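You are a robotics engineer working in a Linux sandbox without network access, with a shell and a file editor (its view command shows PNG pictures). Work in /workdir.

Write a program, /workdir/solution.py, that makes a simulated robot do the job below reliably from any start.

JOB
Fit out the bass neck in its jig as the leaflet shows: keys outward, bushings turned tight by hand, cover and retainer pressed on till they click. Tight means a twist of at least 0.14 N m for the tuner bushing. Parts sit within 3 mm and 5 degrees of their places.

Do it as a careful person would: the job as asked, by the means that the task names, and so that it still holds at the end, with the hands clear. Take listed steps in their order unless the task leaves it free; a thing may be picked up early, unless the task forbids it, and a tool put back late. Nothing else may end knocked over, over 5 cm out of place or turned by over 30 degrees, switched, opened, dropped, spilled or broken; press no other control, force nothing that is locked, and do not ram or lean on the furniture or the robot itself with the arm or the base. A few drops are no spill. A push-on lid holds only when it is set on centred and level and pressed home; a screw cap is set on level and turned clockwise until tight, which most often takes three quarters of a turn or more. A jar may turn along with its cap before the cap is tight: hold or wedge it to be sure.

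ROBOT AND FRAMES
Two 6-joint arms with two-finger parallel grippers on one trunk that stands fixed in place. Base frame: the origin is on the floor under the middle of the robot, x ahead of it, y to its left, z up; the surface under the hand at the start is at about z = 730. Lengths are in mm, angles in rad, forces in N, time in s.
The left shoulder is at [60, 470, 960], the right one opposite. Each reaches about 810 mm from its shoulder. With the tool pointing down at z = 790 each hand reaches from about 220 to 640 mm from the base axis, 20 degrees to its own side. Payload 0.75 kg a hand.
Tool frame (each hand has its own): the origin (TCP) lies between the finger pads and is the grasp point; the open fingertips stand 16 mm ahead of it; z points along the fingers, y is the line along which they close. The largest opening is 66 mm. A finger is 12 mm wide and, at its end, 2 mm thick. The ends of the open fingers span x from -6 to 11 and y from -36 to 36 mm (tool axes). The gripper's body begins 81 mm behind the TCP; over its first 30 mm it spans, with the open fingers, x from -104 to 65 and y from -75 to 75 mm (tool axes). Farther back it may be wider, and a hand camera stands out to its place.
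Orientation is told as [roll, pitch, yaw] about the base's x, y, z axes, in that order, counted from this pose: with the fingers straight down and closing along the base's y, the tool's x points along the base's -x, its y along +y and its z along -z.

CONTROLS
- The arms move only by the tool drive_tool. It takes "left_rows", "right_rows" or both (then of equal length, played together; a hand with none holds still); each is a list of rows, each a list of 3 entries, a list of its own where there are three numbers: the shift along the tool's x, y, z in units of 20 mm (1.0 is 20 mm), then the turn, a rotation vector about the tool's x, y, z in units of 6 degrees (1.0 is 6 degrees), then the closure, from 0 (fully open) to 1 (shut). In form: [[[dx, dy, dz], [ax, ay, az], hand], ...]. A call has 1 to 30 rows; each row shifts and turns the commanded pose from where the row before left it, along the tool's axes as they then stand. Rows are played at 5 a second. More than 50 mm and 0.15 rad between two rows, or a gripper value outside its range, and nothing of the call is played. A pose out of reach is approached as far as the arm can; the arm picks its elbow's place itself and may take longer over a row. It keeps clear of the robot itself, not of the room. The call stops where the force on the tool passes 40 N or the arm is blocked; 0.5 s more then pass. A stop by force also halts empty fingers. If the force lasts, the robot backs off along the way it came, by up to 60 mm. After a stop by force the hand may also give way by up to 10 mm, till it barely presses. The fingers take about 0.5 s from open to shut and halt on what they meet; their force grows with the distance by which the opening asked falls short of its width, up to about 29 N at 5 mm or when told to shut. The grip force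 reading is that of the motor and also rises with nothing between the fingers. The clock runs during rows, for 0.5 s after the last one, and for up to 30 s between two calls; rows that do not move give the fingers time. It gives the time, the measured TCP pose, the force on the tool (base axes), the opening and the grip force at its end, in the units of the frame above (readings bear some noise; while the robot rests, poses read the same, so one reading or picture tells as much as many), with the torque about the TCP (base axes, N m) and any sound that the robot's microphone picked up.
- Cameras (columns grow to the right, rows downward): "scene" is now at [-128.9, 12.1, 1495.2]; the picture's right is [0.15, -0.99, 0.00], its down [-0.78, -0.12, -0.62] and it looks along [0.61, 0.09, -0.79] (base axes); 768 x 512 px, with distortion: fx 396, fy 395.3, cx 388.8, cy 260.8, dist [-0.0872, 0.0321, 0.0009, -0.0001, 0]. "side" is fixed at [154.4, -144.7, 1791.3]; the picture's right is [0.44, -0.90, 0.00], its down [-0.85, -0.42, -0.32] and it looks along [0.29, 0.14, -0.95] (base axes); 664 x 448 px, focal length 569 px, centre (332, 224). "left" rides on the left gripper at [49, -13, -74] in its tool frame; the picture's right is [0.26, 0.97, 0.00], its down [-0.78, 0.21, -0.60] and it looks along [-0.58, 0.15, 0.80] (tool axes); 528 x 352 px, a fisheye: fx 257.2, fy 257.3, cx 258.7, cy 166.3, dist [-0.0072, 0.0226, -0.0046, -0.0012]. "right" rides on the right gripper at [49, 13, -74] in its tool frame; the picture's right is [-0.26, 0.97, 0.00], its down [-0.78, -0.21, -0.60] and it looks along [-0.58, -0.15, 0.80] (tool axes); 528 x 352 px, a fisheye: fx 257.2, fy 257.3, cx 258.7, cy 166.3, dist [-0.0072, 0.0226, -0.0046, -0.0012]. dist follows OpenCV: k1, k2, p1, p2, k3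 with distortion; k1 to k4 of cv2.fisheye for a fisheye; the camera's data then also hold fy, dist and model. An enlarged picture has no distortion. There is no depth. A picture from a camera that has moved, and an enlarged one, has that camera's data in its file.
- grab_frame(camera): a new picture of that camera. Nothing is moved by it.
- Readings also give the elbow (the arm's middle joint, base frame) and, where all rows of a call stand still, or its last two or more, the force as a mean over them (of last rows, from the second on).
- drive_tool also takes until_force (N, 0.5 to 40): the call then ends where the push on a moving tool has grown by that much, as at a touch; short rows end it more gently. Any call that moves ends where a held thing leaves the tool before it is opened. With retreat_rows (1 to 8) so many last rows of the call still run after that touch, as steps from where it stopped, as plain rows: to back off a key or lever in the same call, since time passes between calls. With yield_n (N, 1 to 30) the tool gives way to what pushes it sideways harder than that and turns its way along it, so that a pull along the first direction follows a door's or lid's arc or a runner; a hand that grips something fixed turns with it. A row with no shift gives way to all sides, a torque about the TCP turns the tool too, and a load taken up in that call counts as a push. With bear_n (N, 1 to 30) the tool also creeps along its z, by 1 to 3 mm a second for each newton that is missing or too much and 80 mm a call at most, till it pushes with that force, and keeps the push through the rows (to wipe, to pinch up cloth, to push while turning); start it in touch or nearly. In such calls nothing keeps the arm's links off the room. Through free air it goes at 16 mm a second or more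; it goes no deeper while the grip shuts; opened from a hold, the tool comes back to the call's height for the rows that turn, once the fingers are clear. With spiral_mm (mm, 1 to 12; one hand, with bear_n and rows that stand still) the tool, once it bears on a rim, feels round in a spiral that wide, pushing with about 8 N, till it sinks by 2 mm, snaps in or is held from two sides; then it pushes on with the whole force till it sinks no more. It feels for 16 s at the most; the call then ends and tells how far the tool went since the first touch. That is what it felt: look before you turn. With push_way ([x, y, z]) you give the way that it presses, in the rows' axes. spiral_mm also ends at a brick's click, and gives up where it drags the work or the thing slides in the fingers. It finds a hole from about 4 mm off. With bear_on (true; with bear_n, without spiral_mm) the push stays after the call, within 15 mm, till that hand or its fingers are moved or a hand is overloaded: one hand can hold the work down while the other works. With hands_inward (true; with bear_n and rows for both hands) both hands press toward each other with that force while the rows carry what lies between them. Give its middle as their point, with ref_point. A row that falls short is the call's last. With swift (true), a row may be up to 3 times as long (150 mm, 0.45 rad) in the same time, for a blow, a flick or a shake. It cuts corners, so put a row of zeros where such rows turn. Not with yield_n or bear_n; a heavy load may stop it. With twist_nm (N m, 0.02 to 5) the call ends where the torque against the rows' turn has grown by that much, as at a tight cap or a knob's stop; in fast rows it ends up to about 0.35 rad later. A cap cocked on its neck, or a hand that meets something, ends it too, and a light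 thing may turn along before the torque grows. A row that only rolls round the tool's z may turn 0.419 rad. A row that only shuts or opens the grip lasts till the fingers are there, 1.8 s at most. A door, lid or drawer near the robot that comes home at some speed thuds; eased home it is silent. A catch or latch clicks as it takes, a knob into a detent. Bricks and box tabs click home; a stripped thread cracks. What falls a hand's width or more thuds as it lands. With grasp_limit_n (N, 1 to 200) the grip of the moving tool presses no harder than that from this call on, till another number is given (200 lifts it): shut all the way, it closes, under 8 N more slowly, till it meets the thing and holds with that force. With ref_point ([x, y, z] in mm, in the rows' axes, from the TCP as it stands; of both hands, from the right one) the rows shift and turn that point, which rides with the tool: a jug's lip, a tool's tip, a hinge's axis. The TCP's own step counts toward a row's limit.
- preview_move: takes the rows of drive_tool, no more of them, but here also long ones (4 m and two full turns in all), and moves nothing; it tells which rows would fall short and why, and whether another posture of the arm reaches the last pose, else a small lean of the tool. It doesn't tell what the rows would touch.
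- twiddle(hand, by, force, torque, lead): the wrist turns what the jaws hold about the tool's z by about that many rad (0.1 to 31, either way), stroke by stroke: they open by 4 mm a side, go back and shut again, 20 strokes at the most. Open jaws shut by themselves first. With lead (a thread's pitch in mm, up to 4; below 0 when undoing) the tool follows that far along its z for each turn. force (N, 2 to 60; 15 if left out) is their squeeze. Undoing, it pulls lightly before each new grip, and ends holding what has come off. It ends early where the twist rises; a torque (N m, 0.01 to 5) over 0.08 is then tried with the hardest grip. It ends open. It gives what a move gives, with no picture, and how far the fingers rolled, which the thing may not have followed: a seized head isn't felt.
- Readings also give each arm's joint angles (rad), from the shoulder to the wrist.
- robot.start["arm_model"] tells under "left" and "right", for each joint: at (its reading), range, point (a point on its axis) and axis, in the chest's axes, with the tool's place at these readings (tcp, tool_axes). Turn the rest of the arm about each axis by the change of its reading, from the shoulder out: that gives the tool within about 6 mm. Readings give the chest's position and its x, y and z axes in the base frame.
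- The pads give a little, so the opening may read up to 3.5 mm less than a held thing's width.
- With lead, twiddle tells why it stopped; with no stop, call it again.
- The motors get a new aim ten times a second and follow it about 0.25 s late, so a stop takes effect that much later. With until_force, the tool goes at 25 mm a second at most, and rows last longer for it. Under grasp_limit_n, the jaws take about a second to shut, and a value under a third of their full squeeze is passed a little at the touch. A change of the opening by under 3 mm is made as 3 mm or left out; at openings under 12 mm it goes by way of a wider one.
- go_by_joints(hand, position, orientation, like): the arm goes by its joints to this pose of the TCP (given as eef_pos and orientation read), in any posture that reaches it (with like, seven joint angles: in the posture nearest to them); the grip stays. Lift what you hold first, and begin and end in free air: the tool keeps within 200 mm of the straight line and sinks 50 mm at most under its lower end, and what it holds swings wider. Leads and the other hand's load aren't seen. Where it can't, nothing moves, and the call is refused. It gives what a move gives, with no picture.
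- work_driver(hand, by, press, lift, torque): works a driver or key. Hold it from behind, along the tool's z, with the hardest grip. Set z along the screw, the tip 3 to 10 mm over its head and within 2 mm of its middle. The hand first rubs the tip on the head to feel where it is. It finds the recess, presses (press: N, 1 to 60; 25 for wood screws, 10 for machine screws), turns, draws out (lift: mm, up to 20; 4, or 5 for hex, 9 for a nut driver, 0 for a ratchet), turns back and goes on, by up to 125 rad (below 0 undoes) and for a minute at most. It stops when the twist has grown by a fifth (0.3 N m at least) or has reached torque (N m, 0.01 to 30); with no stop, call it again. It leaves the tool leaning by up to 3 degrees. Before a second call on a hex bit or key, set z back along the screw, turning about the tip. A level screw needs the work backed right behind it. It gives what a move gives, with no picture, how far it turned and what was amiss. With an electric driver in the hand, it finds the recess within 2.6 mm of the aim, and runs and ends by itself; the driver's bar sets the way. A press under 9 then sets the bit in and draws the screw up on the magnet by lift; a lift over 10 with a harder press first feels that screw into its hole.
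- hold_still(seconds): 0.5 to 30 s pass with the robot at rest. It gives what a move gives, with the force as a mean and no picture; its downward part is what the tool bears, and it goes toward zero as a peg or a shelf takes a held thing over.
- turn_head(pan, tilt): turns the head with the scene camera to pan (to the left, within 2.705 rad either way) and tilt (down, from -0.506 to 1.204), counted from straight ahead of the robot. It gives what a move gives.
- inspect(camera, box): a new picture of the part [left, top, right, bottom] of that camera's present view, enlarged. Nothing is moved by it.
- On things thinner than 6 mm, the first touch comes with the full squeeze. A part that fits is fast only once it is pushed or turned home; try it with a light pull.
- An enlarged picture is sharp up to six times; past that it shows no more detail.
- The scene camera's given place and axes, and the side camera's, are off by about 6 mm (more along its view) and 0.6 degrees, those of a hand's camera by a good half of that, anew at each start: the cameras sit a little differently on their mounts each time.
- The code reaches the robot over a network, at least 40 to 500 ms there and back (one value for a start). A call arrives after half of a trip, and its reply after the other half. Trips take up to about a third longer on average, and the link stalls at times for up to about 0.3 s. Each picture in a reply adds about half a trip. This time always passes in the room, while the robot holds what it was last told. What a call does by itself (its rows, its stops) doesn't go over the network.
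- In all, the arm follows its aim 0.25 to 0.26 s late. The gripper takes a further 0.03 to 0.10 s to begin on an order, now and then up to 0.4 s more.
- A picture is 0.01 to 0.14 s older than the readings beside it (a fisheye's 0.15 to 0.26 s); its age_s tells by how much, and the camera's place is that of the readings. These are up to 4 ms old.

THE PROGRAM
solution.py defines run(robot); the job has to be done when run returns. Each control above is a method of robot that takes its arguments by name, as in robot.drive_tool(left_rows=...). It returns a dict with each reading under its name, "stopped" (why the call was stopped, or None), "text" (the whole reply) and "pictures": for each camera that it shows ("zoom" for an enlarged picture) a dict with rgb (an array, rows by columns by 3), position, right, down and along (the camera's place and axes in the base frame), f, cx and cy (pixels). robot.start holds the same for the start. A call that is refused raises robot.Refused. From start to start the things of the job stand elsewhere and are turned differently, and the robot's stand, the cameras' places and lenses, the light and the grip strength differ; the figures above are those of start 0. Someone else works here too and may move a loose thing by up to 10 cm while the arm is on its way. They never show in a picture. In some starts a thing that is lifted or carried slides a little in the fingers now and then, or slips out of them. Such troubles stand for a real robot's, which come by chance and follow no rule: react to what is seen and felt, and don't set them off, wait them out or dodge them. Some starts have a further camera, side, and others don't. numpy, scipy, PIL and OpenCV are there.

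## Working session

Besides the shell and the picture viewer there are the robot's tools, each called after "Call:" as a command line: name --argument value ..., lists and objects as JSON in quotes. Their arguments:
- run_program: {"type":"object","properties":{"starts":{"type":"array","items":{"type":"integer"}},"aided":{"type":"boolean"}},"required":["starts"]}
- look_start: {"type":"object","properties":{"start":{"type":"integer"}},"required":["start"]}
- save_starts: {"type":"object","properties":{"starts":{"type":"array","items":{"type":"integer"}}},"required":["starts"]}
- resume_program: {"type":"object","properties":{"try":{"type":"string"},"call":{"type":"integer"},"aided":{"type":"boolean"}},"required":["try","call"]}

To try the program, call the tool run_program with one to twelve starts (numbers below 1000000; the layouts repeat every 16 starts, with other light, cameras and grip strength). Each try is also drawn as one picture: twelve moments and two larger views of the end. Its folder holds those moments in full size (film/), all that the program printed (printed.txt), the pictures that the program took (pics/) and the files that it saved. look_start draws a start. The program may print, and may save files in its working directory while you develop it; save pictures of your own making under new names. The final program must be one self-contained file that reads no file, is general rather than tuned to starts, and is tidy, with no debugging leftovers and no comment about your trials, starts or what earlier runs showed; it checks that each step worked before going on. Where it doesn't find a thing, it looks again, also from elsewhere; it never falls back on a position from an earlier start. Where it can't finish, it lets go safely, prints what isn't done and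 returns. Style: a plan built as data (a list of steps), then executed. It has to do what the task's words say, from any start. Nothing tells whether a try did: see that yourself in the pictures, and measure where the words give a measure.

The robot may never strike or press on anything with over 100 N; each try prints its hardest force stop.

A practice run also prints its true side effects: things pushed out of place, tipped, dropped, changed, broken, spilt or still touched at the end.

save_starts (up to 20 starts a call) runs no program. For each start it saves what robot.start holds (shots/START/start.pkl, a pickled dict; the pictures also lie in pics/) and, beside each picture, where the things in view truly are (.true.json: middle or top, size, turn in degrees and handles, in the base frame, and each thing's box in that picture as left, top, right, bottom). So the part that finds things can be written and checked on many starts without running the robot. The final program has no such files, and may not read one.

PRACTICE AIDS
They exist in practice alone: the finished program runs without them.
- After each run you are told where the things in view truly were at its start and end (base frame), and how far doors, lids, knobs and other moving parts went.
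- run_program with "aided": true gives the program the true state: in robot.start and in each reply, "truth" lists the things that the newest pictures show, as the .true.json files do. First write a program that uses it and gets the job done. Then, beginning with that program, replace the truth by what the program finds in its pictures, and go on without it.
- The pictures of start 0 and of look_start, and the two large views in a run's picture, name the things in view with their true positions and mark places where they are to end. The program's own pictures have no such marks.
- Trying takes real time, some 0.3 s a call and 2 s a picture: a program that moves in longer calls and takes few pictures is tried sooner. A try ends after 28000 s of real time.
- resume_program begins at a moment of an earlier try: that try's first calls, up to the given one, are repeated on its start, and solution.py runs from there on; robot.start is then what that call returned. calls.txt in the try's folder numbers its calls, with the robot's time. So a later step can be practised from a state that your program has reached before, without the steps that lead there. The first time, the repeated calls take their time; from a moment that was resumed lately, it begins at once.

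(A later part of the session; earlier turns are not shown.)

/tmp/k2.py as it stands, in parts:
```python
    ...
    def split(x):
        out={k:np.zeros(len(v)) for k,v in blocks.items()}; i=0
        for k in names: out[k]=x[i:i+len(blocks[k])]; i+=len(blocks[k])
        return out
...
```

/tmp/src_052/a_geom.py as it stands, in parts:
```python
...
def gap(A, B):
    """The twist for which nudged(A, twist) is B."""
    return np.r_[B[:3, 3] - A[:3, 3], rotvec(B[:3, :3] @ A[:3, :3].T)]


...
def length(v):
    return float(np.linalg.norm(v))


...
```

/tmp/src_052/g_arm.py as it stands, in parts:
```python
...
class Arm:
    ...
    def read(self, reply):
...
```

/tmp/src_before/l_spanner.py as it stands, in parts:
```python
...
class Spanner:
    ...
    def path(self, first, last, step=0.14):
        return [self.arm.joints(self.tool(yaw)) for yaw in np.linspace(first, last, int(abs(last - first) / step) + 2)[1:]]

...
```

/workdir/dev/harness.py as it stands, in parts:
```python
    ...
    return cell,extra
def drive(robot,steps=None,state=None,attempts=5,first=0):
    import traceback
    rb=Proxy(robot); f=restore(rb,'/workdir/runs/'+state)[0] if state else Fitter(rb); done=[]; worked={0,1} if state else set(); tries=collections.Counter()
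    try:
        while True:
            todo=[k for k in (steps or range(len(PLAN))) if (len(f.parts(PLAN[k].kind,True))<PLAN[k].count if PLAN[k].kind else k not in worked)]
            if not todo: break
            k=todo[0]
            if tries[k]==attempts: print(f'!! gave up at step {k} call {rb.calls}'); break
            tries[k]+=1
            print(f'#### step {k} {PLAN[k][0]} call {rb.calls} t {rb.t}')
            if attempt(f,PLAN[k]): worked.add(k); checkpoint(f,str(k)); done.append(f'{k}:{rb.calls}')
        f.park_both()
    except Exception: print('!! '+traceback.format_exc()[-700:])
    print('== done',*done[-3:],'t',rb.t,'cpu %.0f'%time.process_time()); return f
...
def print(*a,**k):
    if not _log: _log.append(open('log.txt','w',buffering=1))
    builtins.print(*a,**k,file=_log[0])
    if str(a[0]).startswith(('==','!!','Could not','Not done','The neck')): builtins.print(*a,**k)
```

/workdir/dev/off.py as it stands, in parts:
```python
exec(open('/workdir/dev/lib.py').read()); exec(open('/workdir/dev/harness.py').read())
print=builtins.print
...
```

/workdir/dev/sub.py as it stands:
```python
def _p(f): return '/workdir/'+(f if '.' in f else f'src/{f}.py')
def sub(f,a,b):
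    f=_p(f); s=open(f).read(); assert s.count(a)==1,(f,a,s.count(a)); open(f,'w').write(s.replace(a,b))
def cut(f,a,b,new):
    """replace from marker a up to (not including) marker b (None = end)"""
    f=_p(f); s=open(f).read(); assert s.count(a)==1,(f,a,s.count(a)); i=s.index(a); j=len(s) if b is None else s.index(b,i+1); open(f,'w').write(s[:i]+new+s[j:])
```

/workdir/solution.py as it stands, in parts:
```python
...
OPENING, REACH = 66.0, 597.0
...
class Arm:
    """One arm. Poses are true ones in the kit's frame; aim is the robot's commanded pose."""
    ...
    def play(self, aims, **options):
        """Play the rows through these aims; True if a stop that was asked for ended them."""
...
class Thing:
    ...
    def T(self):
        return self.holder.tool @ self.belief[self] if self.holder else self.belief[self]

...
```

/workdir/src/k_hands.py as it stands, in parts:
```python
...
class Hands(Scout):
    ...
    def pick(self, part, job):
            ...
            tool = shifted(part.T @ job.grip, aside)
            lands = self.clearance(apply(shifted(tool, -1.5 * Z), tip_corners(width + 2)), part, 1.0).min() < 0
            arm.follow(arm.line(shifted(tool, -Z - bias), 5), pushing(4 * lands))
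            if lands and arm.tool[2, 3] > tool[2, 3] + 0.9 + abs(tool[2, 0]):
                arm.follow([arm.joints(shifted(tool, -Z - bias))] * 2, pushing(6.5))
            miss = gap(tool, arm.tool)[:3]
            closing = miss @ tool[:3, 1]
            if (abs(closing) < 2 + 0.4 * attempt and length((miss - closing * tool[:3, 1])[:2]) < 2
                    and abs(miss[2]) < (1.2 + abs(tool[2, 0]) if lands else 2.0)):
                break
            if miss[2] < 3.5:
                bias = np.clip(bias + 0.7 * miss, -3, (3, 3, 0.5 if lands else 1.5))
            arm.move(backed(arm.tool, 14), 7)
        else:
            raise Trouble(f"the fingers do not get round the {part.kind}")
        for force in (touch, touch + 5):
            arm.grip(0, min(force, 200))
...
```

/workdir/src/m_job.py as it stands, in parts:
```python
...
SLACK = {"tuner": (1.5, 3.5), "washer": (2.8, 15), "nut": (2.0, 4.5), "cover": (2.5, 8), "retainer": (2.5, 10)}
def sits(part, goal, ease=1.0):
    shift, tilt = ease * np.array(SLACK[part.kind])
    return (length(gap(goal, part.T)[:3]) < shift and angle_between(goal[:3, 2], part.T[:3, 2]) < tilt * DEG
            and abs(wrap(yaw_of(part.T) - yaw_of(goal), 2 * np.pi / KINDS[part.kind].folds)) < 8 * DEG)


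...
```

```bash
cd /workdir; cat src/g_arm.py | sed -n 1,211p
```

```text
# ---------------------------------------------------------------------- arms

STIFFNESS = np.array([205.0, 205.0, 205.0, 150.0, 150.0, 150.0]) * 1000
OPENING, REACH = 66.0, 597.0
LOCAL_DOUBT = spread(0.25, 0.25, 0.08, 0.08)


class Trouble(Exception):
    """A step did not go as planned; lost is a part that is not where it was thought to be."""

    def __init__(self, message, lost=None):
        super().__init__(message)
        self.lost = lost


def droop(hand, q):
    """How far the aim has to lead each joint to hold it, and how much more to move it."""
    T, axes, origins = chain(hand, q)
    weight = np.zeros(6)
    for mass, centre, n in ((0.8, origins[1:3].mean(0), 2), (0.9, origins[2:4].mean(0), 3),
                            (0.9, apply(T, (-8, 0, -115)), 6)):
        weight[:n] += (np.cross(centre - origins[:n], (0, 0, -9.81e-3 * mass)) * axes[:n]).sum(1)
    sag = np.array([0, -3, 0, 0, 0, 0]) - np.array([0, 2.65, 1.5, 6, 6, 0]) * weight
    friction = np.array([2.2, 10 + 1.2 * abs(weight[1]), 4.5, 2.5, 2.5, 2.5])
    return sag / 1000, friction / 1000


class Arm:
    """One arm. Poses are true ones in the kit's frame; aim is the robot's commanded pose."""

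    def __init__(self, robot, hand, belief):
        self.robot, self.hand, self.belief = robot, hand, belief
        self.aim = tool_reading(robot.start, hand)
        self.q = joints_for(hand, self.aim)[0]
        self.trim = np.zeros(6)
        self.load = np.zeros(6)
        self.closure = self.phase = 0.0
        self.held, self.clicks = None, 0
        self.parked = self.synced = False
        self.start_over(np.eye(4))
        self.read(robot.start)

    def read(self, reply):
        before, self.reply = self.q, reply
        self.q = joints_for(self.hand, tool_reading(reply, self.hand))[0]
        self.width = reply[self.hand + "_gripper_width"]
        self.force = np.array(reply.get(self.hand + "_mean force", reply[self.hand + "_ft_force"]))
        self.moment = np.array(reply[self.hand + "_moment"])
        for sound in re.findall(r"snap|click|pop", "".join(re.findall("heard.*", reply.get("text", "")))):
            self.clicks += -1 if sound == "pop" else 1
        kept = np.exp(-length(self.q - before) / 0.8)
        self.trim *= kept
        self.belief.values[self.hand, "local"] *= kept
        self.belief.fade((self.hand, "local"), kept, (1 - kept ** 2) * LOCAL_DOUBT)

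    def start_over(self, base):
        """Take a rough pose of the robot's base; it and the arm's errors are yet to be learnt."""
        hand, A = self.hand, carry(apply(base, shoulder(self.hand)), base[:3, 3])
        self.belief.set((hand, "base"), base, A @ spread(9, 8, 0.15, 0.7) @ A.T)
        self.belief.set((hand, "joints"), np.zeros(6), np.diag([0.018, 0.008, 0.008, 0.055, 0.05, 0.05]) ** 2)
        self.belief.set((hand, "mount"), mount(hand), spread(3.5, 3.5, 0.45, 0.45))
        self.belief.set((hand, "local"), np.zeros(6), LOCAL_DOUBT)
        self.oriented = False

    @property
    def base(self):
        return self.belief[self.hand, "base"]

    def heading(self, point):
        out = point - apply(self.base, shoulder(self.hand))
        return np.arctan2(out[1], out[0])

    def place_of(self, q):
        T = self.base @ chain(self.hand, q + self.belief[self.hand, "joints"])[0]
        return nudged(T, self.belief[self.hand, "local"])

    @property
    def tool(self):
        return self.place_of(self.q)

    def joints(self, T):
        """The joint readings at which the tool is truly at T."""
        q, stretch = joints_for(self.hand, inv(self.base) @ nudged(T, -self.belief[self.hand, "local"]))
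        if stretch > REACH + 8:
            raise Trouble("a place is out of reach")
        return q - self.belief[self.hand, "joints"]

    def strain(self, T):
        """How awkward these tool poses are for the arm: 0 for easy, inf for out of reach."""
        T = inv(self.base) @ T
        q, stretch = joints_for(self.hand, T)
        q, room = q - self.belief[self.hand, "joints"], elbow_room(self.hand, T)
        slack = np.minimum(q - JOINT_LOW, JOINT_HIGH - q).min(-1)
        cost = (np.maximum(0, 0.25 / (1 - (stretch / 606) ** 2) - 0.55) + (np.maximum(0, 0.35 - slack) / 0.35) ** 2
                + (np.maximum(0, 45 - room) / 25) ** 2 + 0.05 * q[..., 3] ** 2 + 0.03 * q[..., 5] ** 2)
        return np.where((stretch < REACH - 2) & (slack > 0) & (room > 15), cost, np.inf)

    def slopes(self, point):
        """How the tool's twist about a point depends on the entries of the belief."""
        base, hand = self.base, self.hand
        by_joints = jacobian(hand, self.q + self.belief[hand, "joints"], apply(inv(base), point))
        return {(hand, "base"): carry(base[:3, 3], point), (hand, "joints"): both(base[:3, :3]) @ by_joints,
                (hand, "local"): carry(self.tool[:3, 3], point)}

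    def lead(self, q, way, wrench=0.0):
        """The aim that takes the joints to q from the given sides, exerting a wrench at the tool."""
        sag, friction = droop(self.hand, q)
        J = both(self.base[:3, :3]) @ jacobian(self.hand, q, chain(self.hand, q)[0][:3, 3])
        return chain(self.hand, q + sag + way * friction + self.trim + J.T @ (self.load + wrench) / STIFFNESS)[0]

    def rows_to(self, aims):
        rows = []
        for aim in aims:
            step = inv(self.aim) @ aim
            shift, turn = step[:3, 3], rotvec(step[:3, :3])
            n = int(max(length(shift) / 49, length(turn) / 0.148)) + 1
            rows += [[(rot(-turn * k / n) @ shift / n / 20).tolist(), (turn / n / (6 * DEG)).tolist(), self.closure]
                     for k in range(n)]
            self.aim = aim
        return rows

    def play(self, aims, **options):
        """Play the rows through these aims; True if a stop that was asked for ended them."""
        rows = self.rows_to(aims)
        for k in range(0, len(rows), 30):
            self.read(self.robot.drive_tool(**{self.hand + "_rows": rows[k:k + 30]}, **options))
            why = self.reply["stopped"] or next((key for key in self.reply if "out of reach" in key), None)
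            if why:
                self.aim, self.synced = tool_reading(self.reply, self.hand), False
                if "asked" not in why:
                    raise Trouble(why)
                self.aim = shifted(chain(self.hand, self.q + droop(self.hand, self.q)[0])[0], -3 * Z)
                return True
        return False

    def follow(self, path, wrench=0.0, width=None, **options):
        """Go through these joint angles, one a row, and ease the joints.
        With a width, the fingers are set to it first, and the wrench ends with the path."""
        ways = np.clip(np.diff([self.q, *path], axis=0) / 0.001, -1, 1)
        aims = [self.lead(q, way, wrench) for q, way in zip(path, ways)]
        if width is not None:
            self.closure, wrench = float(np.clip(1 - width / OPENING, 0, 1)), 0.0
            aims.insert(0, self.aim)
        return self.play(aims + [aims[-1], self.lead(path[-1], 0.0, wrench)], **options)

    def line(self, T, step, start=None):
        """The joint angles along a straight move, with so many millimetres to a row."""
        start = self.tool if start is None else start
        twist = gap(start, T)
        n = int(max(length(twist[:3]) / step, length(twist[3:]) / min(0.12, step / 150))) + 1
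        return [self.joints(nudged(start, k / n * twist)) for k in range(1, n + 1)]

    def raised(self, T, height, pull=0.0):
        """The joint angles for T lifted by a height and drawn in by a pull, or more where the arm is too short."""
        T = shifted(T, height * Z)
        out = apply(T, -HAND * Z) - apply(self.base, shoulder(self.hand))
        pull = max(pull, (length(out) - REACH + 10) * (height > 0))
        q = self.joints(shifted(T, -unit(out) * pull))
        return np.clip(q, JOINT_LOW, JOINT_HIGH) if height > 0 or pull else q

    def paced(self, corners, step):
        """Joint angles, one a row, along a way through these, with a gentle start and end."""
        dense = np.vstack([np.linspace(a, b, 8, endpoint=False) for a, b in zip(corners, corners[1:])] + [corners[-1]])
        poses = [chain(self.hand, q)[0] for q in dense]
        rows = np.cumsum([0] + [max(length(twist[:3]) / step, length(twist[3:]) / min(0.135, step / 200)) + 1e-6
                                for twist in map(gap, poses, poses[1:])])
        counts = np.arange(1, int(rows[-1]) + 4)
        marks = np.cumsum(np.minimum(2.6, np.minimum(counts, counts[::-1])))
        return np.array([np.interp(marks / marks[-1] * rows[-1], rows, angles) for angles in dense.T]).T

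    def move(self, T, step=15.0, **options):
        """Go straight to T, aiming a little past it in height because the joints stop short."""
        past = np.clip((T[2, 3] - self.tool[2, 3]) / 8, -1.0, 1.0)
        self.follow(self.line(shifted(T, past * Z), step), **options)

    def settle(self, T, tolerance=0.7, tries=5, point=(0, 0, 0)):
        """Get a point of the tool to its place at T, by short runs from above that unstick the joints."""
        q = self.joints(T)
        inward = unit((apply(self.base, shoulder(self.hand)) - T[:3, 3]) * (1, 1, 0))
        back = self.joints(shifted(T, 5 * inward + 4 * np.cross(Z, inward) + 8 * Z))
        for n in range(tries + 1):
            miss = apply(T, point) - apply(self.tool, point)
            if n == tries or (length(miss * (1, 1, 0.5)) < tolerance and length(gap(self.tool, T)[3:]) < 0.02):
                return length(miss[:2])
            self.follow([back + (q - back) * share for share in (0, 0.35, 0.7, 1)])
            self.trim += np.clip(q - self.q, -0.01, 0.01) / (n + 1.7)

    def stir(self, T, radius, wrench):
        """Spiral out from T and back in the level plane while exerting a wrench."""
        self.phase += 2.4
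        shares = (0.4, 0.6, 0.8, 1, 1, 1, 0.8, 0.6, 0.4, 0.2, 0)
        self.follow([self.joints(shifted(T, radius * share * rz(self.phase + 1.3 * k) @ X))
                     for k, share in enumerate(shares)], wrench)

    def wiggle(self, T, radius, wrench):
        """Go to and fro across T in the level plane, on ever new lines, while exerting a wrench."""
        self.phase += 0.7
        tips = [radius * rz(self.phase + 2.75 * k) @ X for k in range(7)] + [np.zeros(3)]
        self.follow([self.joints(shifted(T, tip)) for tip in np.repeat(tips, 2, 0)], wrench)

    def grip(self, width, force=200):
        """Open or close the fingers where the arm stands."""
        self.closure = float(np.clip(1 - width / OPENING, 0, 1))
        self.play([self.aim] * (3 if width else 5), grasp_limit_n=force)

    def jump(self, T):
        """Go by the joints to T, which also makes the commanded pose known exactly."""
        aim = self.lead(self.joints(T), 0.0)
        angles = Rotation.from_matrix(aim[:3, :3] @ DOWN).as_euler("xyz")
        self.read(self.robot.go_by_joints(hand=self.hand, position=aim[:3, 3].tolist(), orientation=angles.tolist()))
        self.aim, self.synced = aim, True
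```

```bash
cd /workdir; python3 - <<'EOF'
exec(open('/workdir/dev/sub.py').read())
sub('k_hands','if lands else 2.0)):','if lands else 2.2 + 0.4 * attempt)):')
sub('m_job','''    shift, tilt = ease * np.array(SLACK[part.kind])
    return (length(gap(goal, part.T)[:3]) < shift and''','''    (shift, tilt), miss = ease * np.array(SLACK[part.kind]), gap(goal, part.T)[:3]
    return (length(miss * (1, 1, 1 if miss[2] > 0 else 0.3)) < shift and''')
EOF
dev/lg 052_start208 478 494; echo; dev/lg 052_start214 428 445; echo; dev/lg 052_start218 345 362
```

```text
[478] grip 30 -> 29.4 0.1
[479] move [0.71 0.31 0.14] F [1.2 0.1 -1.]
[480] look l washer:0.85/653
[480] t=1000.8 plan washer right final=True from [1. -60. 0.] to [169. -252. 42.] tilt 25 25 st [526, 502] w=21.5 d=0.8 poor=False cpu 0.1
[484] look r kit:0.91/162 washer:0.83/610
[486] settle 2x [0.85 -0.22 0.5]
[487] look r kit:0.89/165 washer:0.81/622
[488] push [-0.11 0.79 2.99] F [0.1 2.6 1.5] w 41.3 Mz 0.02
[489] push [-0.06 1.1 2.25] F [0.58 3.37 9.06] w 41.0 Mz -0.09
[490] grip 0 -> 20.0 32.7
[491] move [0.18 0.34 0.78] F [-1.2 -2.4 -0.4]
[492] look r washer:0.40/496!
Could not put washer 4 on its post: the washer is not in the fingers as it should be.
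!! at call 492
[494] move [-0.15 0.29 -0.28] F [0.5 0.2 -0.4]

[429] look l washer:0.86/547
[430] move [-0.61 -0.52 1.31] F [0. 0.2 0.2]
[431] grip 30 -> 29.8 0.0
[432] move [0.17 0.78 -0.46] F [-1.6 1.5 -1.2]
[433] look l washer:0.79/552
[433] t=1102.9 plan washer right final=True from [-1. -101. 0.] to [169. -304. 42.] tilt 20 20 st [519, 494] w=21.5 d=0.8 poor=False cpu 0.1
[437] look r washer:0.82/640
[438] settle 1x [0.58 -0.57 0.79]
[439] look r washer:0.87/663
[440] push [-0.21 -1.58 1.01] F [-1.3 -4.5 12.8] w 41.3 Mz 0.10
[441] grip 0 -> 20.5 33.2
[442] move [0.06 -0.29 -1.37] F [2.4 3. -1.4]
[443] look r washer:0.40/561!
Could not put washer 4 on its post: the washer is not in the fingers as it should be.
!! at call 443
[445] move [0.31 -0.31 0.14] F [0. 0.1 -0.3]

[345] look r neck:0.88/700 tuner:0.65/321 washer:0.64/490 d[0.74 0.12 0.54 | 0.0 -0.0 -0.1]
#### step 9 put washer 2 on its post call 345 t 744.3
[349] look l kit:0.87/471 neck:0.93/442
[349] examine washer [72. 118. 8.] -> [('washer', ([72.1, 118.3, 8.5]), 'up', ([0.01, -0.01, 1.]), 2)] ['washer:0.78/422'] calls 4 cpu 0.7
[349] t=755.1 plan washer left final=True from [72. 118. 8.] to [169. -200. 42.] tilt 45 45 st [425, 561] w=21.5 d=3.5 poor=False cpu 0.2
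[351] look l kit:0.76/503 neck:0.32/1073! washer:0.69/557
[353] settle 2x [0.43 0.42 0.03]
[354] look l kit:0.73/606 washer:0.66/489
[355] push [-0.21 0.62 0.06] F [-0.6 0.5 0.] w 41.9 Mz 0.02
[356] grip 0 -> 20.2 33.2
[357] move [0.65 -1.5 1.23] F [0.4 1. -1.]
[358] look l kit:0.75/352 neck:0.25/722! washer:0.80/419 d[0.89 0.91 1.73 | 2.3 1.2 -2.1]
[360] look l neck:0.88/808 tuner:0.69/443 washer:0.00/0!
Could not put washer 2 on its post: the washer is not in the fingers as it should be.
!! at call 360
[361] grip 13 -> 12.8 0.0
```

```bash
cd /workdir; cat src/i_plan.py
```

```text
# ------------------------------------------------------------------ regrasping

TIP = np.array([3.7, 0.0, 16.0])
TURNS = np.arange(24) * 15 * DEG
# The cost of a grip that is better avoided by moving the part first.
POOR = 3.0


def across(turns):
    return [np.array([np.cos(a), np.sin(a), 0.0]) for a in turns]


class Pinch:
    """Two faces to hold a part by: their middle, the line across them, and how far the tips pass.
    With corner, it is the tips' lowest corner that passes; steep limits the tool's slant."""

    def __init__(self, point, axis, width, depth, cost=0.0, corner=False, steep=False):
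        self.point, self.axis, self.width = np.array(point, float), axis, width
        self.depth, self.cost, self.corner, self.steep = depth, cost, corner, steep

    def turned(self, S):
        return Pinch(apply(S, self.point), apply(S, self.axis), self.width, self.depth, self.cost)

    def tools(self):
        """The tool poses, in the part's frame, that make this pinch."""
        first = unit(np.cross(self.axis, np.cross(self.axis, Z if abs(self.axis[2]) < 0.9 else X)))
        for angle in np.arange(72) * 5 * DEG:
            z = rot(angle * self.axis) @ first
            R = np.c_[np.cross(self.axis, z), self.axis, z]
            if self.corner:
                down = R.T @ Z * np.sign(z[2])
                contact = TIP + np.clip(down[0] / 0.2, -1, 1) * (3.6 * X + down * down[0]) - self.depth * down
            else:
                contact = TIP - self.depth * Z
            if not self.steep or abs(z[2]) > 0.85:
                yield pose(R, self.point - R @ contact)


def resting(shape, up):
    """The pose of a shape that rests on the plane z = 0 with this direction of its own upward."""
    up = unit(np.array(up, float))
    R = rot(unit(np.cross(up, Z) + 1e-9 * X) * angle_between(up, Z))
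    return pose(R, -(R @ shape.middle) * (1, 1, 0) - Z * (shape.corners @ up).min())


class Kind:
    """How parts of one kind lie and can be held. Stands are the upward directions with which they can be set down,
    leans those from which they fall on to a stand, and lies those in which they may be found.
    They look the same after 1/folds of a turn, and may be let fall by drop. A squeeze of more than touch
    may shoot them out of the fingers unless they sit well in them."""

    def __init__(self, name, count, stands, lies, pinches, leans=(), folds=1, drop=0.0, touch=200):
        self.shape, self.count, self.stands, self.lies, self.leans = SHAPES[name], count, stands, lies, leans
        self.pinches, self.folds, self.drop, self.touch = pinches, folds, drop, touch

    def rests(self, ups):
        """The poses, turned all round, in which a part rests at the origin with these directions upward."""
        return [at(0, 0, 0, turn) @ resting(self.shape, up) for up in ups
                for turn in (TURNS[:len(TURNS) // self.folds] if abs(up[2]) == 1 else TURNS)]

    def grips(self):
        """All tool poses round the part at which only the pads touch it, with their pinches."""
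        grips = [(G, pinch) for pinch in self.pinches for G in pinch.tools()
                 if all(room_between(shape, G @ place, self.shape, np.eye(4), 1.0) > 0
                        for shape, place in hand_at(pinch.width + 1.5 + 30 * abs(pinch.axis[2])))]
        turns = [at(0, 0, 0, 2 * np.pi * k / self.folds) for k in range(self.folds)]
        return (np.array([S @ G for S in turns for G, _ in grips]),
                [pinch.turned(S) for S in turns for _, pinch in grips])


KINDS = {
    "neck": Kind("neck", 1, [], [Z], [Pinch((0, NECK_BALANCE, 17), side * ry(roll * DEG) @ X, 50.8, 8, abs(roll) / 5)
                                      for side in (1, -1) for roll in (0, 4, 8, -4, -8)]),
    "tuner": Kind("tuner", 5, [Z], [Z, (0.11, 0.92, -0.37), (-0.21, -0.95, -0.22), (-0.2, -0.98, 0), (0.14, 0.99, 0),
                                    (0.99, 0, -0.11), (-0.61, 0, -0.79)],
                  [Pinch((0, 0, height), axis, 9.2, depth, cost) for axis in across(TURNS)
                   for height, depth, cost in ((33, 8, 0), (29, 4, 1.2), (48, 4, 2))],
                  leans=[(0, 0.37, 0.93), (0, -0.37, 0.93), (0.37, 0, 0.93)]),
    "washer": Kind("washer", 5, [Z], [Z], [Pinch((0, 0, 1), Y, 21.5, 3.5, 0, True), Pinch((0, 0, 1), Y, 21.5, 0.8, 1, True)],
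                   folds=24, drop=3.5, touch=6),
    "bushing": Kind("bushing", 5, [Z, Y, X], [Z, -Z, Y, (0, 0.95, 0.32)],
                    [Pinch((0, 0, 13.6), Y, 18.9, 2.0, 0, True), Pinch((0, 0, 13.6), X, 21.5, 3.5, 1.0),
                     Pinch((0, 0, 2), X, 11.8, 8.0, 1.5)], folds=6),
    "nut": Kind("nut", 1, [Z, Y], [Z, -Z, Y],
                [Pinch((0, 0, 7), Y, 5, 1.5, 0, True), Pinch((12, 0, 7), Y, 5, 1.5, 1.0, True),
                 Pinch((-12, 0, 7), Y, 5, 1.5, 1.0, True), Pinch((0, 0, 5.5), X, 45.3, 2, 0.3, True),
                 Pinch((0, 1, 4.5), X, 45.3, 0, 1.5), Pinch((0, -1, 4.5), X, 45.3, 0, 1.5),
                 Pinch((0, 3.5, 5.5), X, 45.3, 2, 0.8, steep=True), Pinch((0, -3.5, 5.5), X, 45.3, 2, 0.8, steep=True)],
                leans=[(0, 0.26, 0.97), (0, 0.87, -0.5)], folds=2, drop=1.0, touch=10),
    "cover": Kind("cover", 1, [Z, (0.95, 0, 0.3), (-0.95, 0, 0.3)],
                  [Z, -Z, (0.83, 0.13, 0.54), (-0.83, 0.13, 0.54), (0.65, 0, 0.76), (-0.65, 0, 0.76), (0.99, 0.16, 0), (-0.99, 0.16, 0)],
                  [Pinch((0, 0, 8.4), side * axis, width, depth, cost, True) for side in (1, -1)
                   for axis, width, depth, cost in ((Y, 30.8, 2.7, 0), (Y, 30.8, 1.4, 0.9), (X, 18.3, 4.5, POOR))],
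                  drop=2.5, touch=10),
    "retainer": Kind("retainer", 1, [Z, X], [Z, -Z, X, (0.88, 0, 0.47)], [Pinch((0, 0, 14.3), Y, 16, 3.0, 0, True)],
                     folds=24, drop=1.0, touch=10),
}
PALM_CORNERS = np.vstack([np.c_[corners, np.ones(8)] for _, _, corners in SHAPES["palm"].solids])


def tip_corners(width):
    return np.array([[x, y, TIP[2]] for x in (-1.5, 8.9) for y in (-width / 2, width / 2)])


class Carry:
    """One hand takes a part by a grip and sets it down at a pose, which may be its final one."""

    def __init__(self, arm, grip, pinch, goal, final, poor):
        self.arm, self.grip, self.pinch, self.goal, self.final, self.poor = arm, grip, pinch, goal, final, poor


class Planner:
    """Finds the cheapest chain of carries that brings a part to one of its goals."""

    def __init__(self, cell, part):
        self.cell, self.part, self.kind = cell, part, KINDS[part.kind]
        self.grips, self.pinches = self.kind.grips
        self.arms = list(cell.arms.values())
        self.extra = np.array([pinch.cost for pinch in self.pinches])
        self.tips = np.array([apply(G, tip_corners(pinch.width)) for G, pinch in zip(self.grips, self.pinches)])

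    def heights(self, points, floor):
        """How far points are above a level floor, or with none given, from whatever stands there."""
        if floor is not None:
            return points[..., 2] - floor
        return self.cell.clearance(points.reshape(-1, 3), self.part, 0.0).reshape(points.shape[:2])

    def costs(self, T, floor=None):
        """For each hand and grip, how awkward it is to take the part at T, and to leave it there."""
        slant = np.arccos(np.clip(-self.grips[:, :3, 2] @ T[2, :3], -1, 1))
        low = (T[2] @ self.grips @ PALM_CORNERS.T).min(1)
        upright = np.flatnonzero((slant < 62 * DEG) & (low > (TABLE_Z if floor is None else -1)))
        costs = np.full((2, 2, len(self.grips)), np.inf, np.float32)
        if len(upright):
            tools, tips = T @ self.grips[upright], apply(T, self.tips[upright])
            awkward = 1 + (slant / (40 * DEG)) ** 2 + np.clip(1 - low / 10, 0, 1) + self.extra
            plain = [awkward[upright] + arm.strain(tools) for arm in self.arms]
            for table, rise in zip(costs, (0.0, self.kind.drop)):
                table[:, upright] = np.where(self.heights(tips + rise * Z, floor).min(1) > -0.3, plain, np.inf)
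        return costs.reshape(2, -1)

    def crowding(self, T, index, leaving):
        """The cost of what stands near a grip that takes or leaves the part at T."""
        index %= len(self.grips)
        tool, width, drop = T @ self.grips[index], self.pinches[index].width, self.kind.drop * leaving
        if min(self.cell.room(shifted(tool, drop * Z), opening, self.part, cap=1.0) for opening in (width, width + 4)) < -0.4:
            return np.inf
        room = self.cell.room(shifted(tool, 8 * Z), width + 10, self.part, cap=7.0)
        cost = np.inf if room < 0.5 else (1 - room / 7) ** 2 * 2
        if leaving or cost == np.inf:
            return cost
        cramped = self.cell.room(shifted(tool, 1.5 * Z), width + 8, self.part, cap=1.0) < 0
        return cost + POOR * cramped + 0.6 * (LEEWAY - self.cell.leeway(tool, width, self.part)[0])

    def spots(self):
        """Places where the part may be set down on its way, each with the height of the floor round it."""
        places = [(x, y, z) for x, z in ((JIG_X, POCKET_Z), (66, 0), (0, 0)) for y in range(-300, 101, 40) if z == 0 or y > -140]
        pegs = [T for T in WASHER_PEGS if self.part.kind == "washer"
                and all(length(other.centre - T[:3, 3]) > 20 for other in self.cell.parts("washer") if other is not self.part)]
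        return [(T, T[2, 3]) for T in self.cell.roomy(places, self.part)] + [(T, 0.0) for T in pegs]

    def plan(self, goals):
        """The first carry of the best chain, if there is one. Ever more ways to set the part down are tried as needed."""
        part, kind, count = self.part, self.kind, len(self.grips)
        places = [part.T, *goals]
        table = [self.costs(T) for T in places]
        for tool in self.cell.grips_tried:
            apart = np.linalg.norm((part.T @ self.grips - tool) * (20, 20, 20, 1), axis=(1, 2))
            table[0][0] += 1.5 * np.tile(apart < 14, 2)
        for costs in table[1:]:
            costs[1] += 10 * np.tile(self.extra >= POOR, 2)
        cost, chain = self.search(places, np.array(table), len(goals), 1, 1)
        for ups, bearable in ((kind.stands, 7), (kind.leans if part.T[2, 2] < 0.9 else [], 7), (kind.lies[1:], 40)):
            if cost > bearable and ups:
                for (spot, floor), rest in itertools.product(self.spots(), kind.rests(ups)):
                    places.append(spot @ rest)
                    table.append(self.costs(places[-1], floor))
                longer = self.search(places, np.array(table), len(goals), 2, 5)
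                cost, chain = longer if longer[0] + (ups is kind.stands) < cost else (cost, chain)
        if chain is None:
            return None
        (_, taken), (place, left) = chain[:2]
        grip, pinch = self.grips[taken % count], self.pinches[taken % count]
        return Carry(self.arms[taken // count], grip, pinch, places[place] @ self.grips[left % count] @ inv(grip),
                     place <= len(goals), pinch.cost + self.crowding(part.T, taken, False) >= POOR)

    def search(self, places, table, goals, fewest, most):
        """The cost and the (place, grip) pairs of the cheapest of the shortest chains of carries.
        What stands around is checked as needed."""
        take, leave = table.transpose(1, 0, 2)
        alike, checked = np.arange(take.shape[1]).reshape(2, self.kind.folds, -1), set()
        for _ in range(400):
            to_go = [np.where((np.arange(len(places)) - 1) % len(places) < goals, 0, np.inf)]
            held = []
            while len(held) < fewest or to_go[-1][0] == np.inf:
                ends = np.flatnonzero(np.isfinite(to_go[-1]))
                if len(held) == most or not len(ends):
                    return np.inf, None
                best = (leave[ends] + to_go[-1][ends, None]).min(0)[alike].min(1, keepdims=True)
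                held.append(np.broadcast_to(best, alike.shape).ravel())
                useful = np.flatnonzero(np.isfinite(held[-1]))
                to_go.append((take[:, useful] + held[-1][useful]).min(1, initial=np.inf))
            chain, place = [], 0
            for holding, rest in zip(held[::-1], to_go[-2::-1]):
                grip = np.argmin(take[place] + holding)
                hand, _, k = np.unravel_index(grip, alike.shape)
                same = alike[hand, :, k]
                end, fold = divmod(np.argmin(leave[:, same] + rest[:, None]), len(same))
                chain += [(place, grip), (end, same[fold])]
                place = end
            fresh = {(k % 2, *pair) for k, pair in enumerate(chain)} - checked
            if not fresh:
                return to_go[-1][0], chain
            for leaving, place, grip in fresh:
                (take, leave)[leaving][place, grip] += self.crowding(places[place], grip, leaving)
            checked |= fresh
        return np.inf, None
```

```bash
cd /workdir; python3 - <<'EOF'
s=open('dev/harness.py').read()
s=s.replace("def drive(robot,steps=None,state=None,attempts=5,first=0):","def drive(robot,steps=None,state=None,attempts=5,skip=False):")
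s=s.replace("            if tries[k]==attempts: print(f'!! gave up at step {k} call {rb.calls}'); break",
"""            if tries[k]==attempts:
                print(f'!! gave up at step {k} call {rb.calls}')
                if not skip or k<8: break
                steps=[j for j in steps if j!=k]; continue""")
open('dev/harness.py','w').write(s)
EOF
cat > dev/drops.py <<'EOF'
START=int(os.getcwd().split('start')[-1]); _rng=np.random.default_rng(START); DROPS={}
_fol=Arm.follow
def _dropping(s,path,*a,**k):
    if s.held and DROPS.get(s.held.kind) and sys._getframe(1).f_code.co_name=='cross' and len(path)>4:
        DROPS[s.held.kind]-=1; n=max(1,int(len(path)*_rng.uniform(.1,.9)))
        _fol(s,path[:n]); print(f'  [{s.robot.calls}] DROP',s.held.kind,s.held.T[:3,3].round())
        s.closure=float(np.clip(1-(s.width+8)/OPENING,0,1)); s.play([s.aim]*2); s.closure=1.; s.play([s.aim]*2); path=path[n:]
    return _fol(s,path,*a,**k)
Arm.follow=_dropping
EOF
cat > dev/e27.py <<'EOF'
def run(robot):
    if START%16 in (8,9,13,3,15):
        DROPS.update(tuner=3); drive(robot,[0,1,2,3,4,5,6],attempts=5)
    else:
        DROPS.update(washer=1,bushing=1,nut=1,cover=1,retainer=1); drive(robot,[0,1,2,7,8,13,18,19,20],attempts=4,skip=True)
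EOF
cat dev/mk; dev/mk dev/drops.py dev/e27.py; python3 -c "compile(open('solution.py').read(),'s','exec')"
```

```text
#!/bin/bash
# mk EXPERIMENT.py : solution.py = sources + harness + experiment
cd /workdir; { for f in src/[a-y]_*.py dev/harness.py "$@"; do cat $f; echo; echo; done; } > solution.py; python -c "import ast;ast.parse(open('/workdir/solution.py').read())"
```

Call:
run_program --starts '[320,321,324,325,326,327,331,334,323,328,329,333]'

```text
start 320: the program ran to its end; ended at 2403 s after 930 calls; force stops 1, the hardest at 43 N; side effects: none; picture: runs/055_start320/film.png
truly, at the start (base frame, mm): bass neck middle [394.0, 95.0, 753.0], turned -90.0 degrees; bass tuner middle [655.0, 357.0, 766.0], turned 12.0 degrees; tuner washer middle [466.0, 325.0, 749.0], turned -90.0 degrees; bass tuner middle [715.0, 378.0, 766.0], turned 179.0 degrees; tuner washer middle [466.0, 269.0, 749.0], turned -90.0 degrees; bass tuner middle [640.0, 266.0, 766.0], turned -90.0 degrees; tuner washer middle [466.0, 213.0, 749.0], turned -90.0 degrees; bass tuner middle [640.0, 204.0, 766.0], turned -90.0 degrees; tuner washer middle [466.0, 157.0, 749.0], turned -90.0 degrees; bass tuner middle [734.0, 161.0, 766.0], turned -28.0 degrees; tuner washer middle [466.0, 101.0, 749.0], turned -90.0 degrees; bone nut middle [413.0, -348.0, 744.0], turned -146.0 degrees; tuner bushing middle [484.0, -267.0, 748.0], turned 60.0 degrees; tuner bushing middle [523.0, -368.0, 748.0], turned -17.0 degrees; tuner bushing middle [578.0, -268.0, 748.0], turned 41.0 degrees; tuner bushing middle [605.0, -406.0, 738.0], turned -160.0 degrees
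truly, at the end (base frame, mm): bass neck middle [541.0, 96.0, 780.0], turned -90.0 degrees; bass tuner middle [655.0, 357.0, 766.0], turned 12.0 degrees; tuner washer middle [466.0, 325.0, 749.0], turned -90.0 degrees; bass tuner middle [715.0, 378.0, 766.0], turned 179.0 degrees; tuner washer middle [466.0, 269.0, 749.0], turned -90.0 degrees; bass tuner middle [640.0, 266.0, 766.0], turned -90.0 degrees; tuner washer middle [466.0, 213.0, 749.0], turned -90.0 degrees; bass tuner middle [640.0, 204.0, 766.0], turned -90.0 degrees; tuner washer middle [564.0, -209.0, 783.0], turned -91.0 degrees; bass tuner middle [585.0, -216.0, 778.0], turned -93.0 degrees; tuner washer middle [559.0, -151.0, 783.0], turned -151.0 degrees; bone nut middle [543.0, -27.0, 793.0], turned -90.0 degrees; tuner bushing middle [564.0, -208.0, 782.0], turned 32.0 degrees; tuner bushing middle [523.0, -368.0, 748.0], turned -17.0 degrees; tuner bushing middle [578.0, -268.0, 748.0], turned 41.0 degrees; tuner bushing middle [605.0, -406.0, 738.0], turned -160.0 degrees
Could not put washer 1 on its post: the washer sticks on its post.
!!   at call 177
Could not put washer 1 on its post: the washer is not in the fingers as it should be.
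!!   at call 244
Could not turn bushing 1 tight: the bushing is not in the fingers as it should be.
!!   at call 318
Could not turn bushing 1 tight: no way is seen to carry the bushing.
!!   at call 324
Could not set the nut in its slot: stopped in row 30 (right hand): the force on the tool passed its limit at 43 N (the readings are from after the stop); the commanded pose is now the measured one.
!!   at call 451
Could not press the cover on: the cover is not in the fingers as it should be.
!!   at call 576
Could not press the retainer on: the retainer is not in the fingers as it should be.
!!   at call 769
Could not press the retainer on: stopped in row 6 (left hand): the held thing left the tool; the commanded pose is now the measured one.
!!   at call 892
Could not press the retainer on: stopped in row 6 (left hand): the held thing left the tool; the commanded pose is now the measured one.
!!   at call 907
Could not press the retainer on: stopped in row 5 (left hand): the held thing left the tool; the commanded pose is now the measured one.
!!   at call 921
!! gave up at step 20 call 928
== done 13:429 18:513 19:753 t 2403.2 cpu 878

start 321: the program ran to its end; ended at 2433 s after 937 calls; force stops 0; side effects: none; picture: runs/055_start321/film.png
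truly, at the start (base frame, mm): bass neck middle [294.0, -5.0, 753.0], turned -90.0 degrees; bass tuner middle [574.0, 339.0, 766.0], turned -36.0 degrees; tuner washer middle [366.0, 225.0, 749.0], turned -90.0 degrees; bass tuner middle [596.0, 223.0, 766.0], turned -116.0 degrees; tuner washer middle [366.0, 169.0, 749.0], turned -90.0 degrees; bass tuner middle [621.0, 137.0, 766.0], turned -9.0 degrees; tuner washer middle [366.0, 113.0, 749.0], turned -90.0 degrees; bass tuner middle [540.0, 104.0, 766.0], turned -90.0 degrees; tuner washer middle [366.0, 57.0, 749.0], turned -90.0 degrees; bass tuner middle [634.0, 60.0, 766.0], turned -80.0 degrees; tuner washer middle [366.0, 1.0, 749.0], turned -90.0 degrees; bone nut middle [302.0, -416.0, 744.0], turned 88.0 degrees; tuner bushing middle [370.0, -412.0, 748.0], turned 178.0 degrees; tuner bushing middle [390.0, -492.0, 748.0], turned -4.0 degrees; tuner bushing middle [445.0, -384.0, 748.0], turned 170.0 degrees; tuner bushing middle [465.0, -479.0, 748.0], turned -123.0 degrees
truly, at the end (base frame, mm): bass neck middle [441.0, -3.0, 780.0], turned -90.0 degrees; bass tuner middle [574.0, 339.0, 766.0], turned -36.0 degrees; tuner washer middle [366.0, 225.0, 749.0], turned -90.0 degrees; bass tuner middle [596.0, 223.0, 766.0], turned -116.0 degrees; tuner washer middle [366.0, 169.0, 749.0], turned -90.0 degrees; bass tuner middle [621.0, 137.0, 766.0], turned -9.0 degrees; tuner washer middle [366.0, 113.0, 749.0], turned -90.0 degrees; bass tuner middle [540.0, 104.0, 766.0], turned -90.0 degrees; tuner washer middle [464.0, -256.0, 783.0], turned -169.0 degrees; bass tuner middle [485.0, -263.0, 778.0], turned -91.0 degrees; tuner washer middle [443.0, -168.0, 783.0], turned -75.0 degrees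; bone nut middle [334.0, -346.0, 744.0], turned 168.0 degrees; tuner bushing middle [464.0, -256.0, 782.0], turned 172.0 degrees; tuner bushing middle [390.0, -492.0, 748.0], turned -4.0 degrees; tuner bushing middle [532.0, -301.0, 749.0], turned 97.0 degrees; tuner bushing middle [465.0, -479.0, 748.0], turned -123.0 degrees
Could not put washer 1 on its post: the washer is not in the fingers as it should be.
!!   at call 169
Could not turn bushing 1 tight: the bushing is not in the fingers as it should be.
!!   at call 244
Could not set the nut in its slot: the nut does not sit right.
!!   at call 378
Could not set the nut in its slot: the fingers do not get round the nut.
!!   at call 407
Could not set the nut in its slot: a nut is not where it was seen.
!!   at call 411
Could not set the nut in its slot: a nut is not where it was seen.
!!   at call 428
!! gave up at step 18 call 434
Could not press the cover on: the cover is not in the fingers as it should be.
!!   at call 451
Could not press the cover on: the cover is not in its hole.
!!   at call 512
Could not press the cover on: the cover does not go in.
!!   at call 591
Could not press the cover on: the cover does not go in.
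!!   at call 662
!! gave up at step 19 call 668
Could not press the retainer on: stopped in row 6 (left hand): the held thing left the tool; the commanded pose is now the measured one.
!!   at call 779
Could not press the retainer on: stopped in row 6 (right hand): the held thing left the tool; the commanded pose is now the measured one.
!!   at call 796
Could not press the retainer on: stopped in row 1 (left hand): the held thing left the tool; the commanded pose is now the measured one.
!!   at call 814
Could not press the retainer on: stopped in row 6 (left hand): the held thing left the tool; the commanded pose is now the measured one.
!!   at call 928
!! gave up at step 20 call 935
== done 7:147 8:229 13:351 t 2432.9 cpu 720

start 324: the program ran to its end; ended at 3597 s after 1184 calls; force stops 0; side effects: none; picture: runs/055_start324/film.png
truly, at the start (base frame, mm): bass neck middle [444.0, 95.0, 753.0], turned -90.0 degrees; bass tuner middle [690.0, 390.0, 766.0], turned -90.0 degrees; tuner washer middle [516.0, 325.0, 749.0], turned -90.0 degrees; bass tuner middle [690.0, 328.0, 766.0], turned -90.0 degrees; tuner washer middle [516.0, 269.0, 749.0], turned -90.0 degrees; bass tuner middle [690.0, 266.0, 766.0], turned -90.0 degrees; tuner washer middle [516.0, 213.0, 749.0], turned -90.0 degrees; bass tuner middle [708.0, 141.0, 766.0], turned 133.0 degrees; tuner washer middle [516.0, 157.0, 749.0], turned -90.0 degrees; bass tuner middle [775.0, 313.0, 766.0], turned -152.0 degrees; tuner washer middle [516.0, 101.0, 749.0], turned -90.0 degrees; bone nut middle [412.0, -385.0, 744.0], turned 50.0 degrees; tuner bushing middle [552.0, -262.0, 748.0], turned 85.0 degrees; tuner bushing middle [575.0, -360.0, 748.0], turned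 145.0 degrees; tuner bushing middle [597.0, -297.0, 748.0], turned -90.0 degrees; tuner bushing middle [639.0, -313.0, 748.0], turned 105.0 degrees
truly, at the end (base frame, mm): bass neck middle [589.0, 95.0, 780.0], turned -90.0 degrees; bass tuner middle [690.0, 390.0, 766.0], turned -90.0 degrees; tuner washer middle [517.0, 325.0, 749.0], turned -90.0 degrees; bass tuner middle [690.0, 328.0, 766.0], turned -90.0 degrees; tuner washer middle [517.0, 269.0, 749.0], turned -90.0 degrees; bass tuner middle [690.0, 266.0, 766.0], turned -90.0 degrees; tuner washer middle [517.0, 213.0, 749.0], turned -90.0 degrees; bass tuner middle [546.0, -187.0, 778.0], turned 87.0 degrees; tuner washer middle [517.0, 157.0, 749.0], turned -90.0 degrees; bass tuner middle [775.0, 313.0, 766.0], turned -152.0 degrees; tuner washer middle [522.0, 83.0, 741.0], turned -107.0 degrees; bone nut middle [589.0, -28.0, 793.0], turned -90.0 degrees; tuner bushing middle [555.0, -262.0, 748.0], turned -93.0 degrees; tuner bushing middle [575.0, -360.0, 748.0], turned 145.0 degrees; tuner bushing middle [567.0, -195.0, 780.0], turned 11.0 degrees; tuner bushing middle [639.0, -313.0, 748.0], turned 105.0 degrees
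Could not put washer 1 on its post: the washer is not in the fingers as it should be.
!!   at call 171
Could not put washer 1 on its post: the fingers did not close on the washer.
!!   at call 216
Could not put washer 1 on its post: the fingers did not close on the washer.
!!   at call 240
Could not put washer 1 on its post: stopped in row 3 (right hand): the held thing left the tool; the commanded pose is now the measured one.
!!   at call 256
!! gave up at step 8 call 263
Could not turn bushing 1 tight: the bushing is not in the fingers as it should be.
!!   at call 286
Could not set the nut in its slot: the nut does not sit right.
!!   at call 435
Could not set the nut in its slot: the fingers did not close on the nut.
!!   at call 445
Could not press the cover on: the cover is not in the fingers as it should be.
!!   at call 525
Could not press the cover on: no cover is found.
!!   at call 683
Could not press the cover on: no cover is found.
!!   at call 835
Could not press the cover on: no cover is found.
!!   at call 999
!! gave up at step 19 call 1001
Could not press the retainer on: the retainer is not in the fingers as it should be.
!!   at call 1019
== done 13:405 18:504 20:1182 t 3596.5 cpu 1792

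start 325: the program ran to its end; ended at 2242 s after 800 calls; force stops 0; side effects: none; picture: runs/055_start325/film.png
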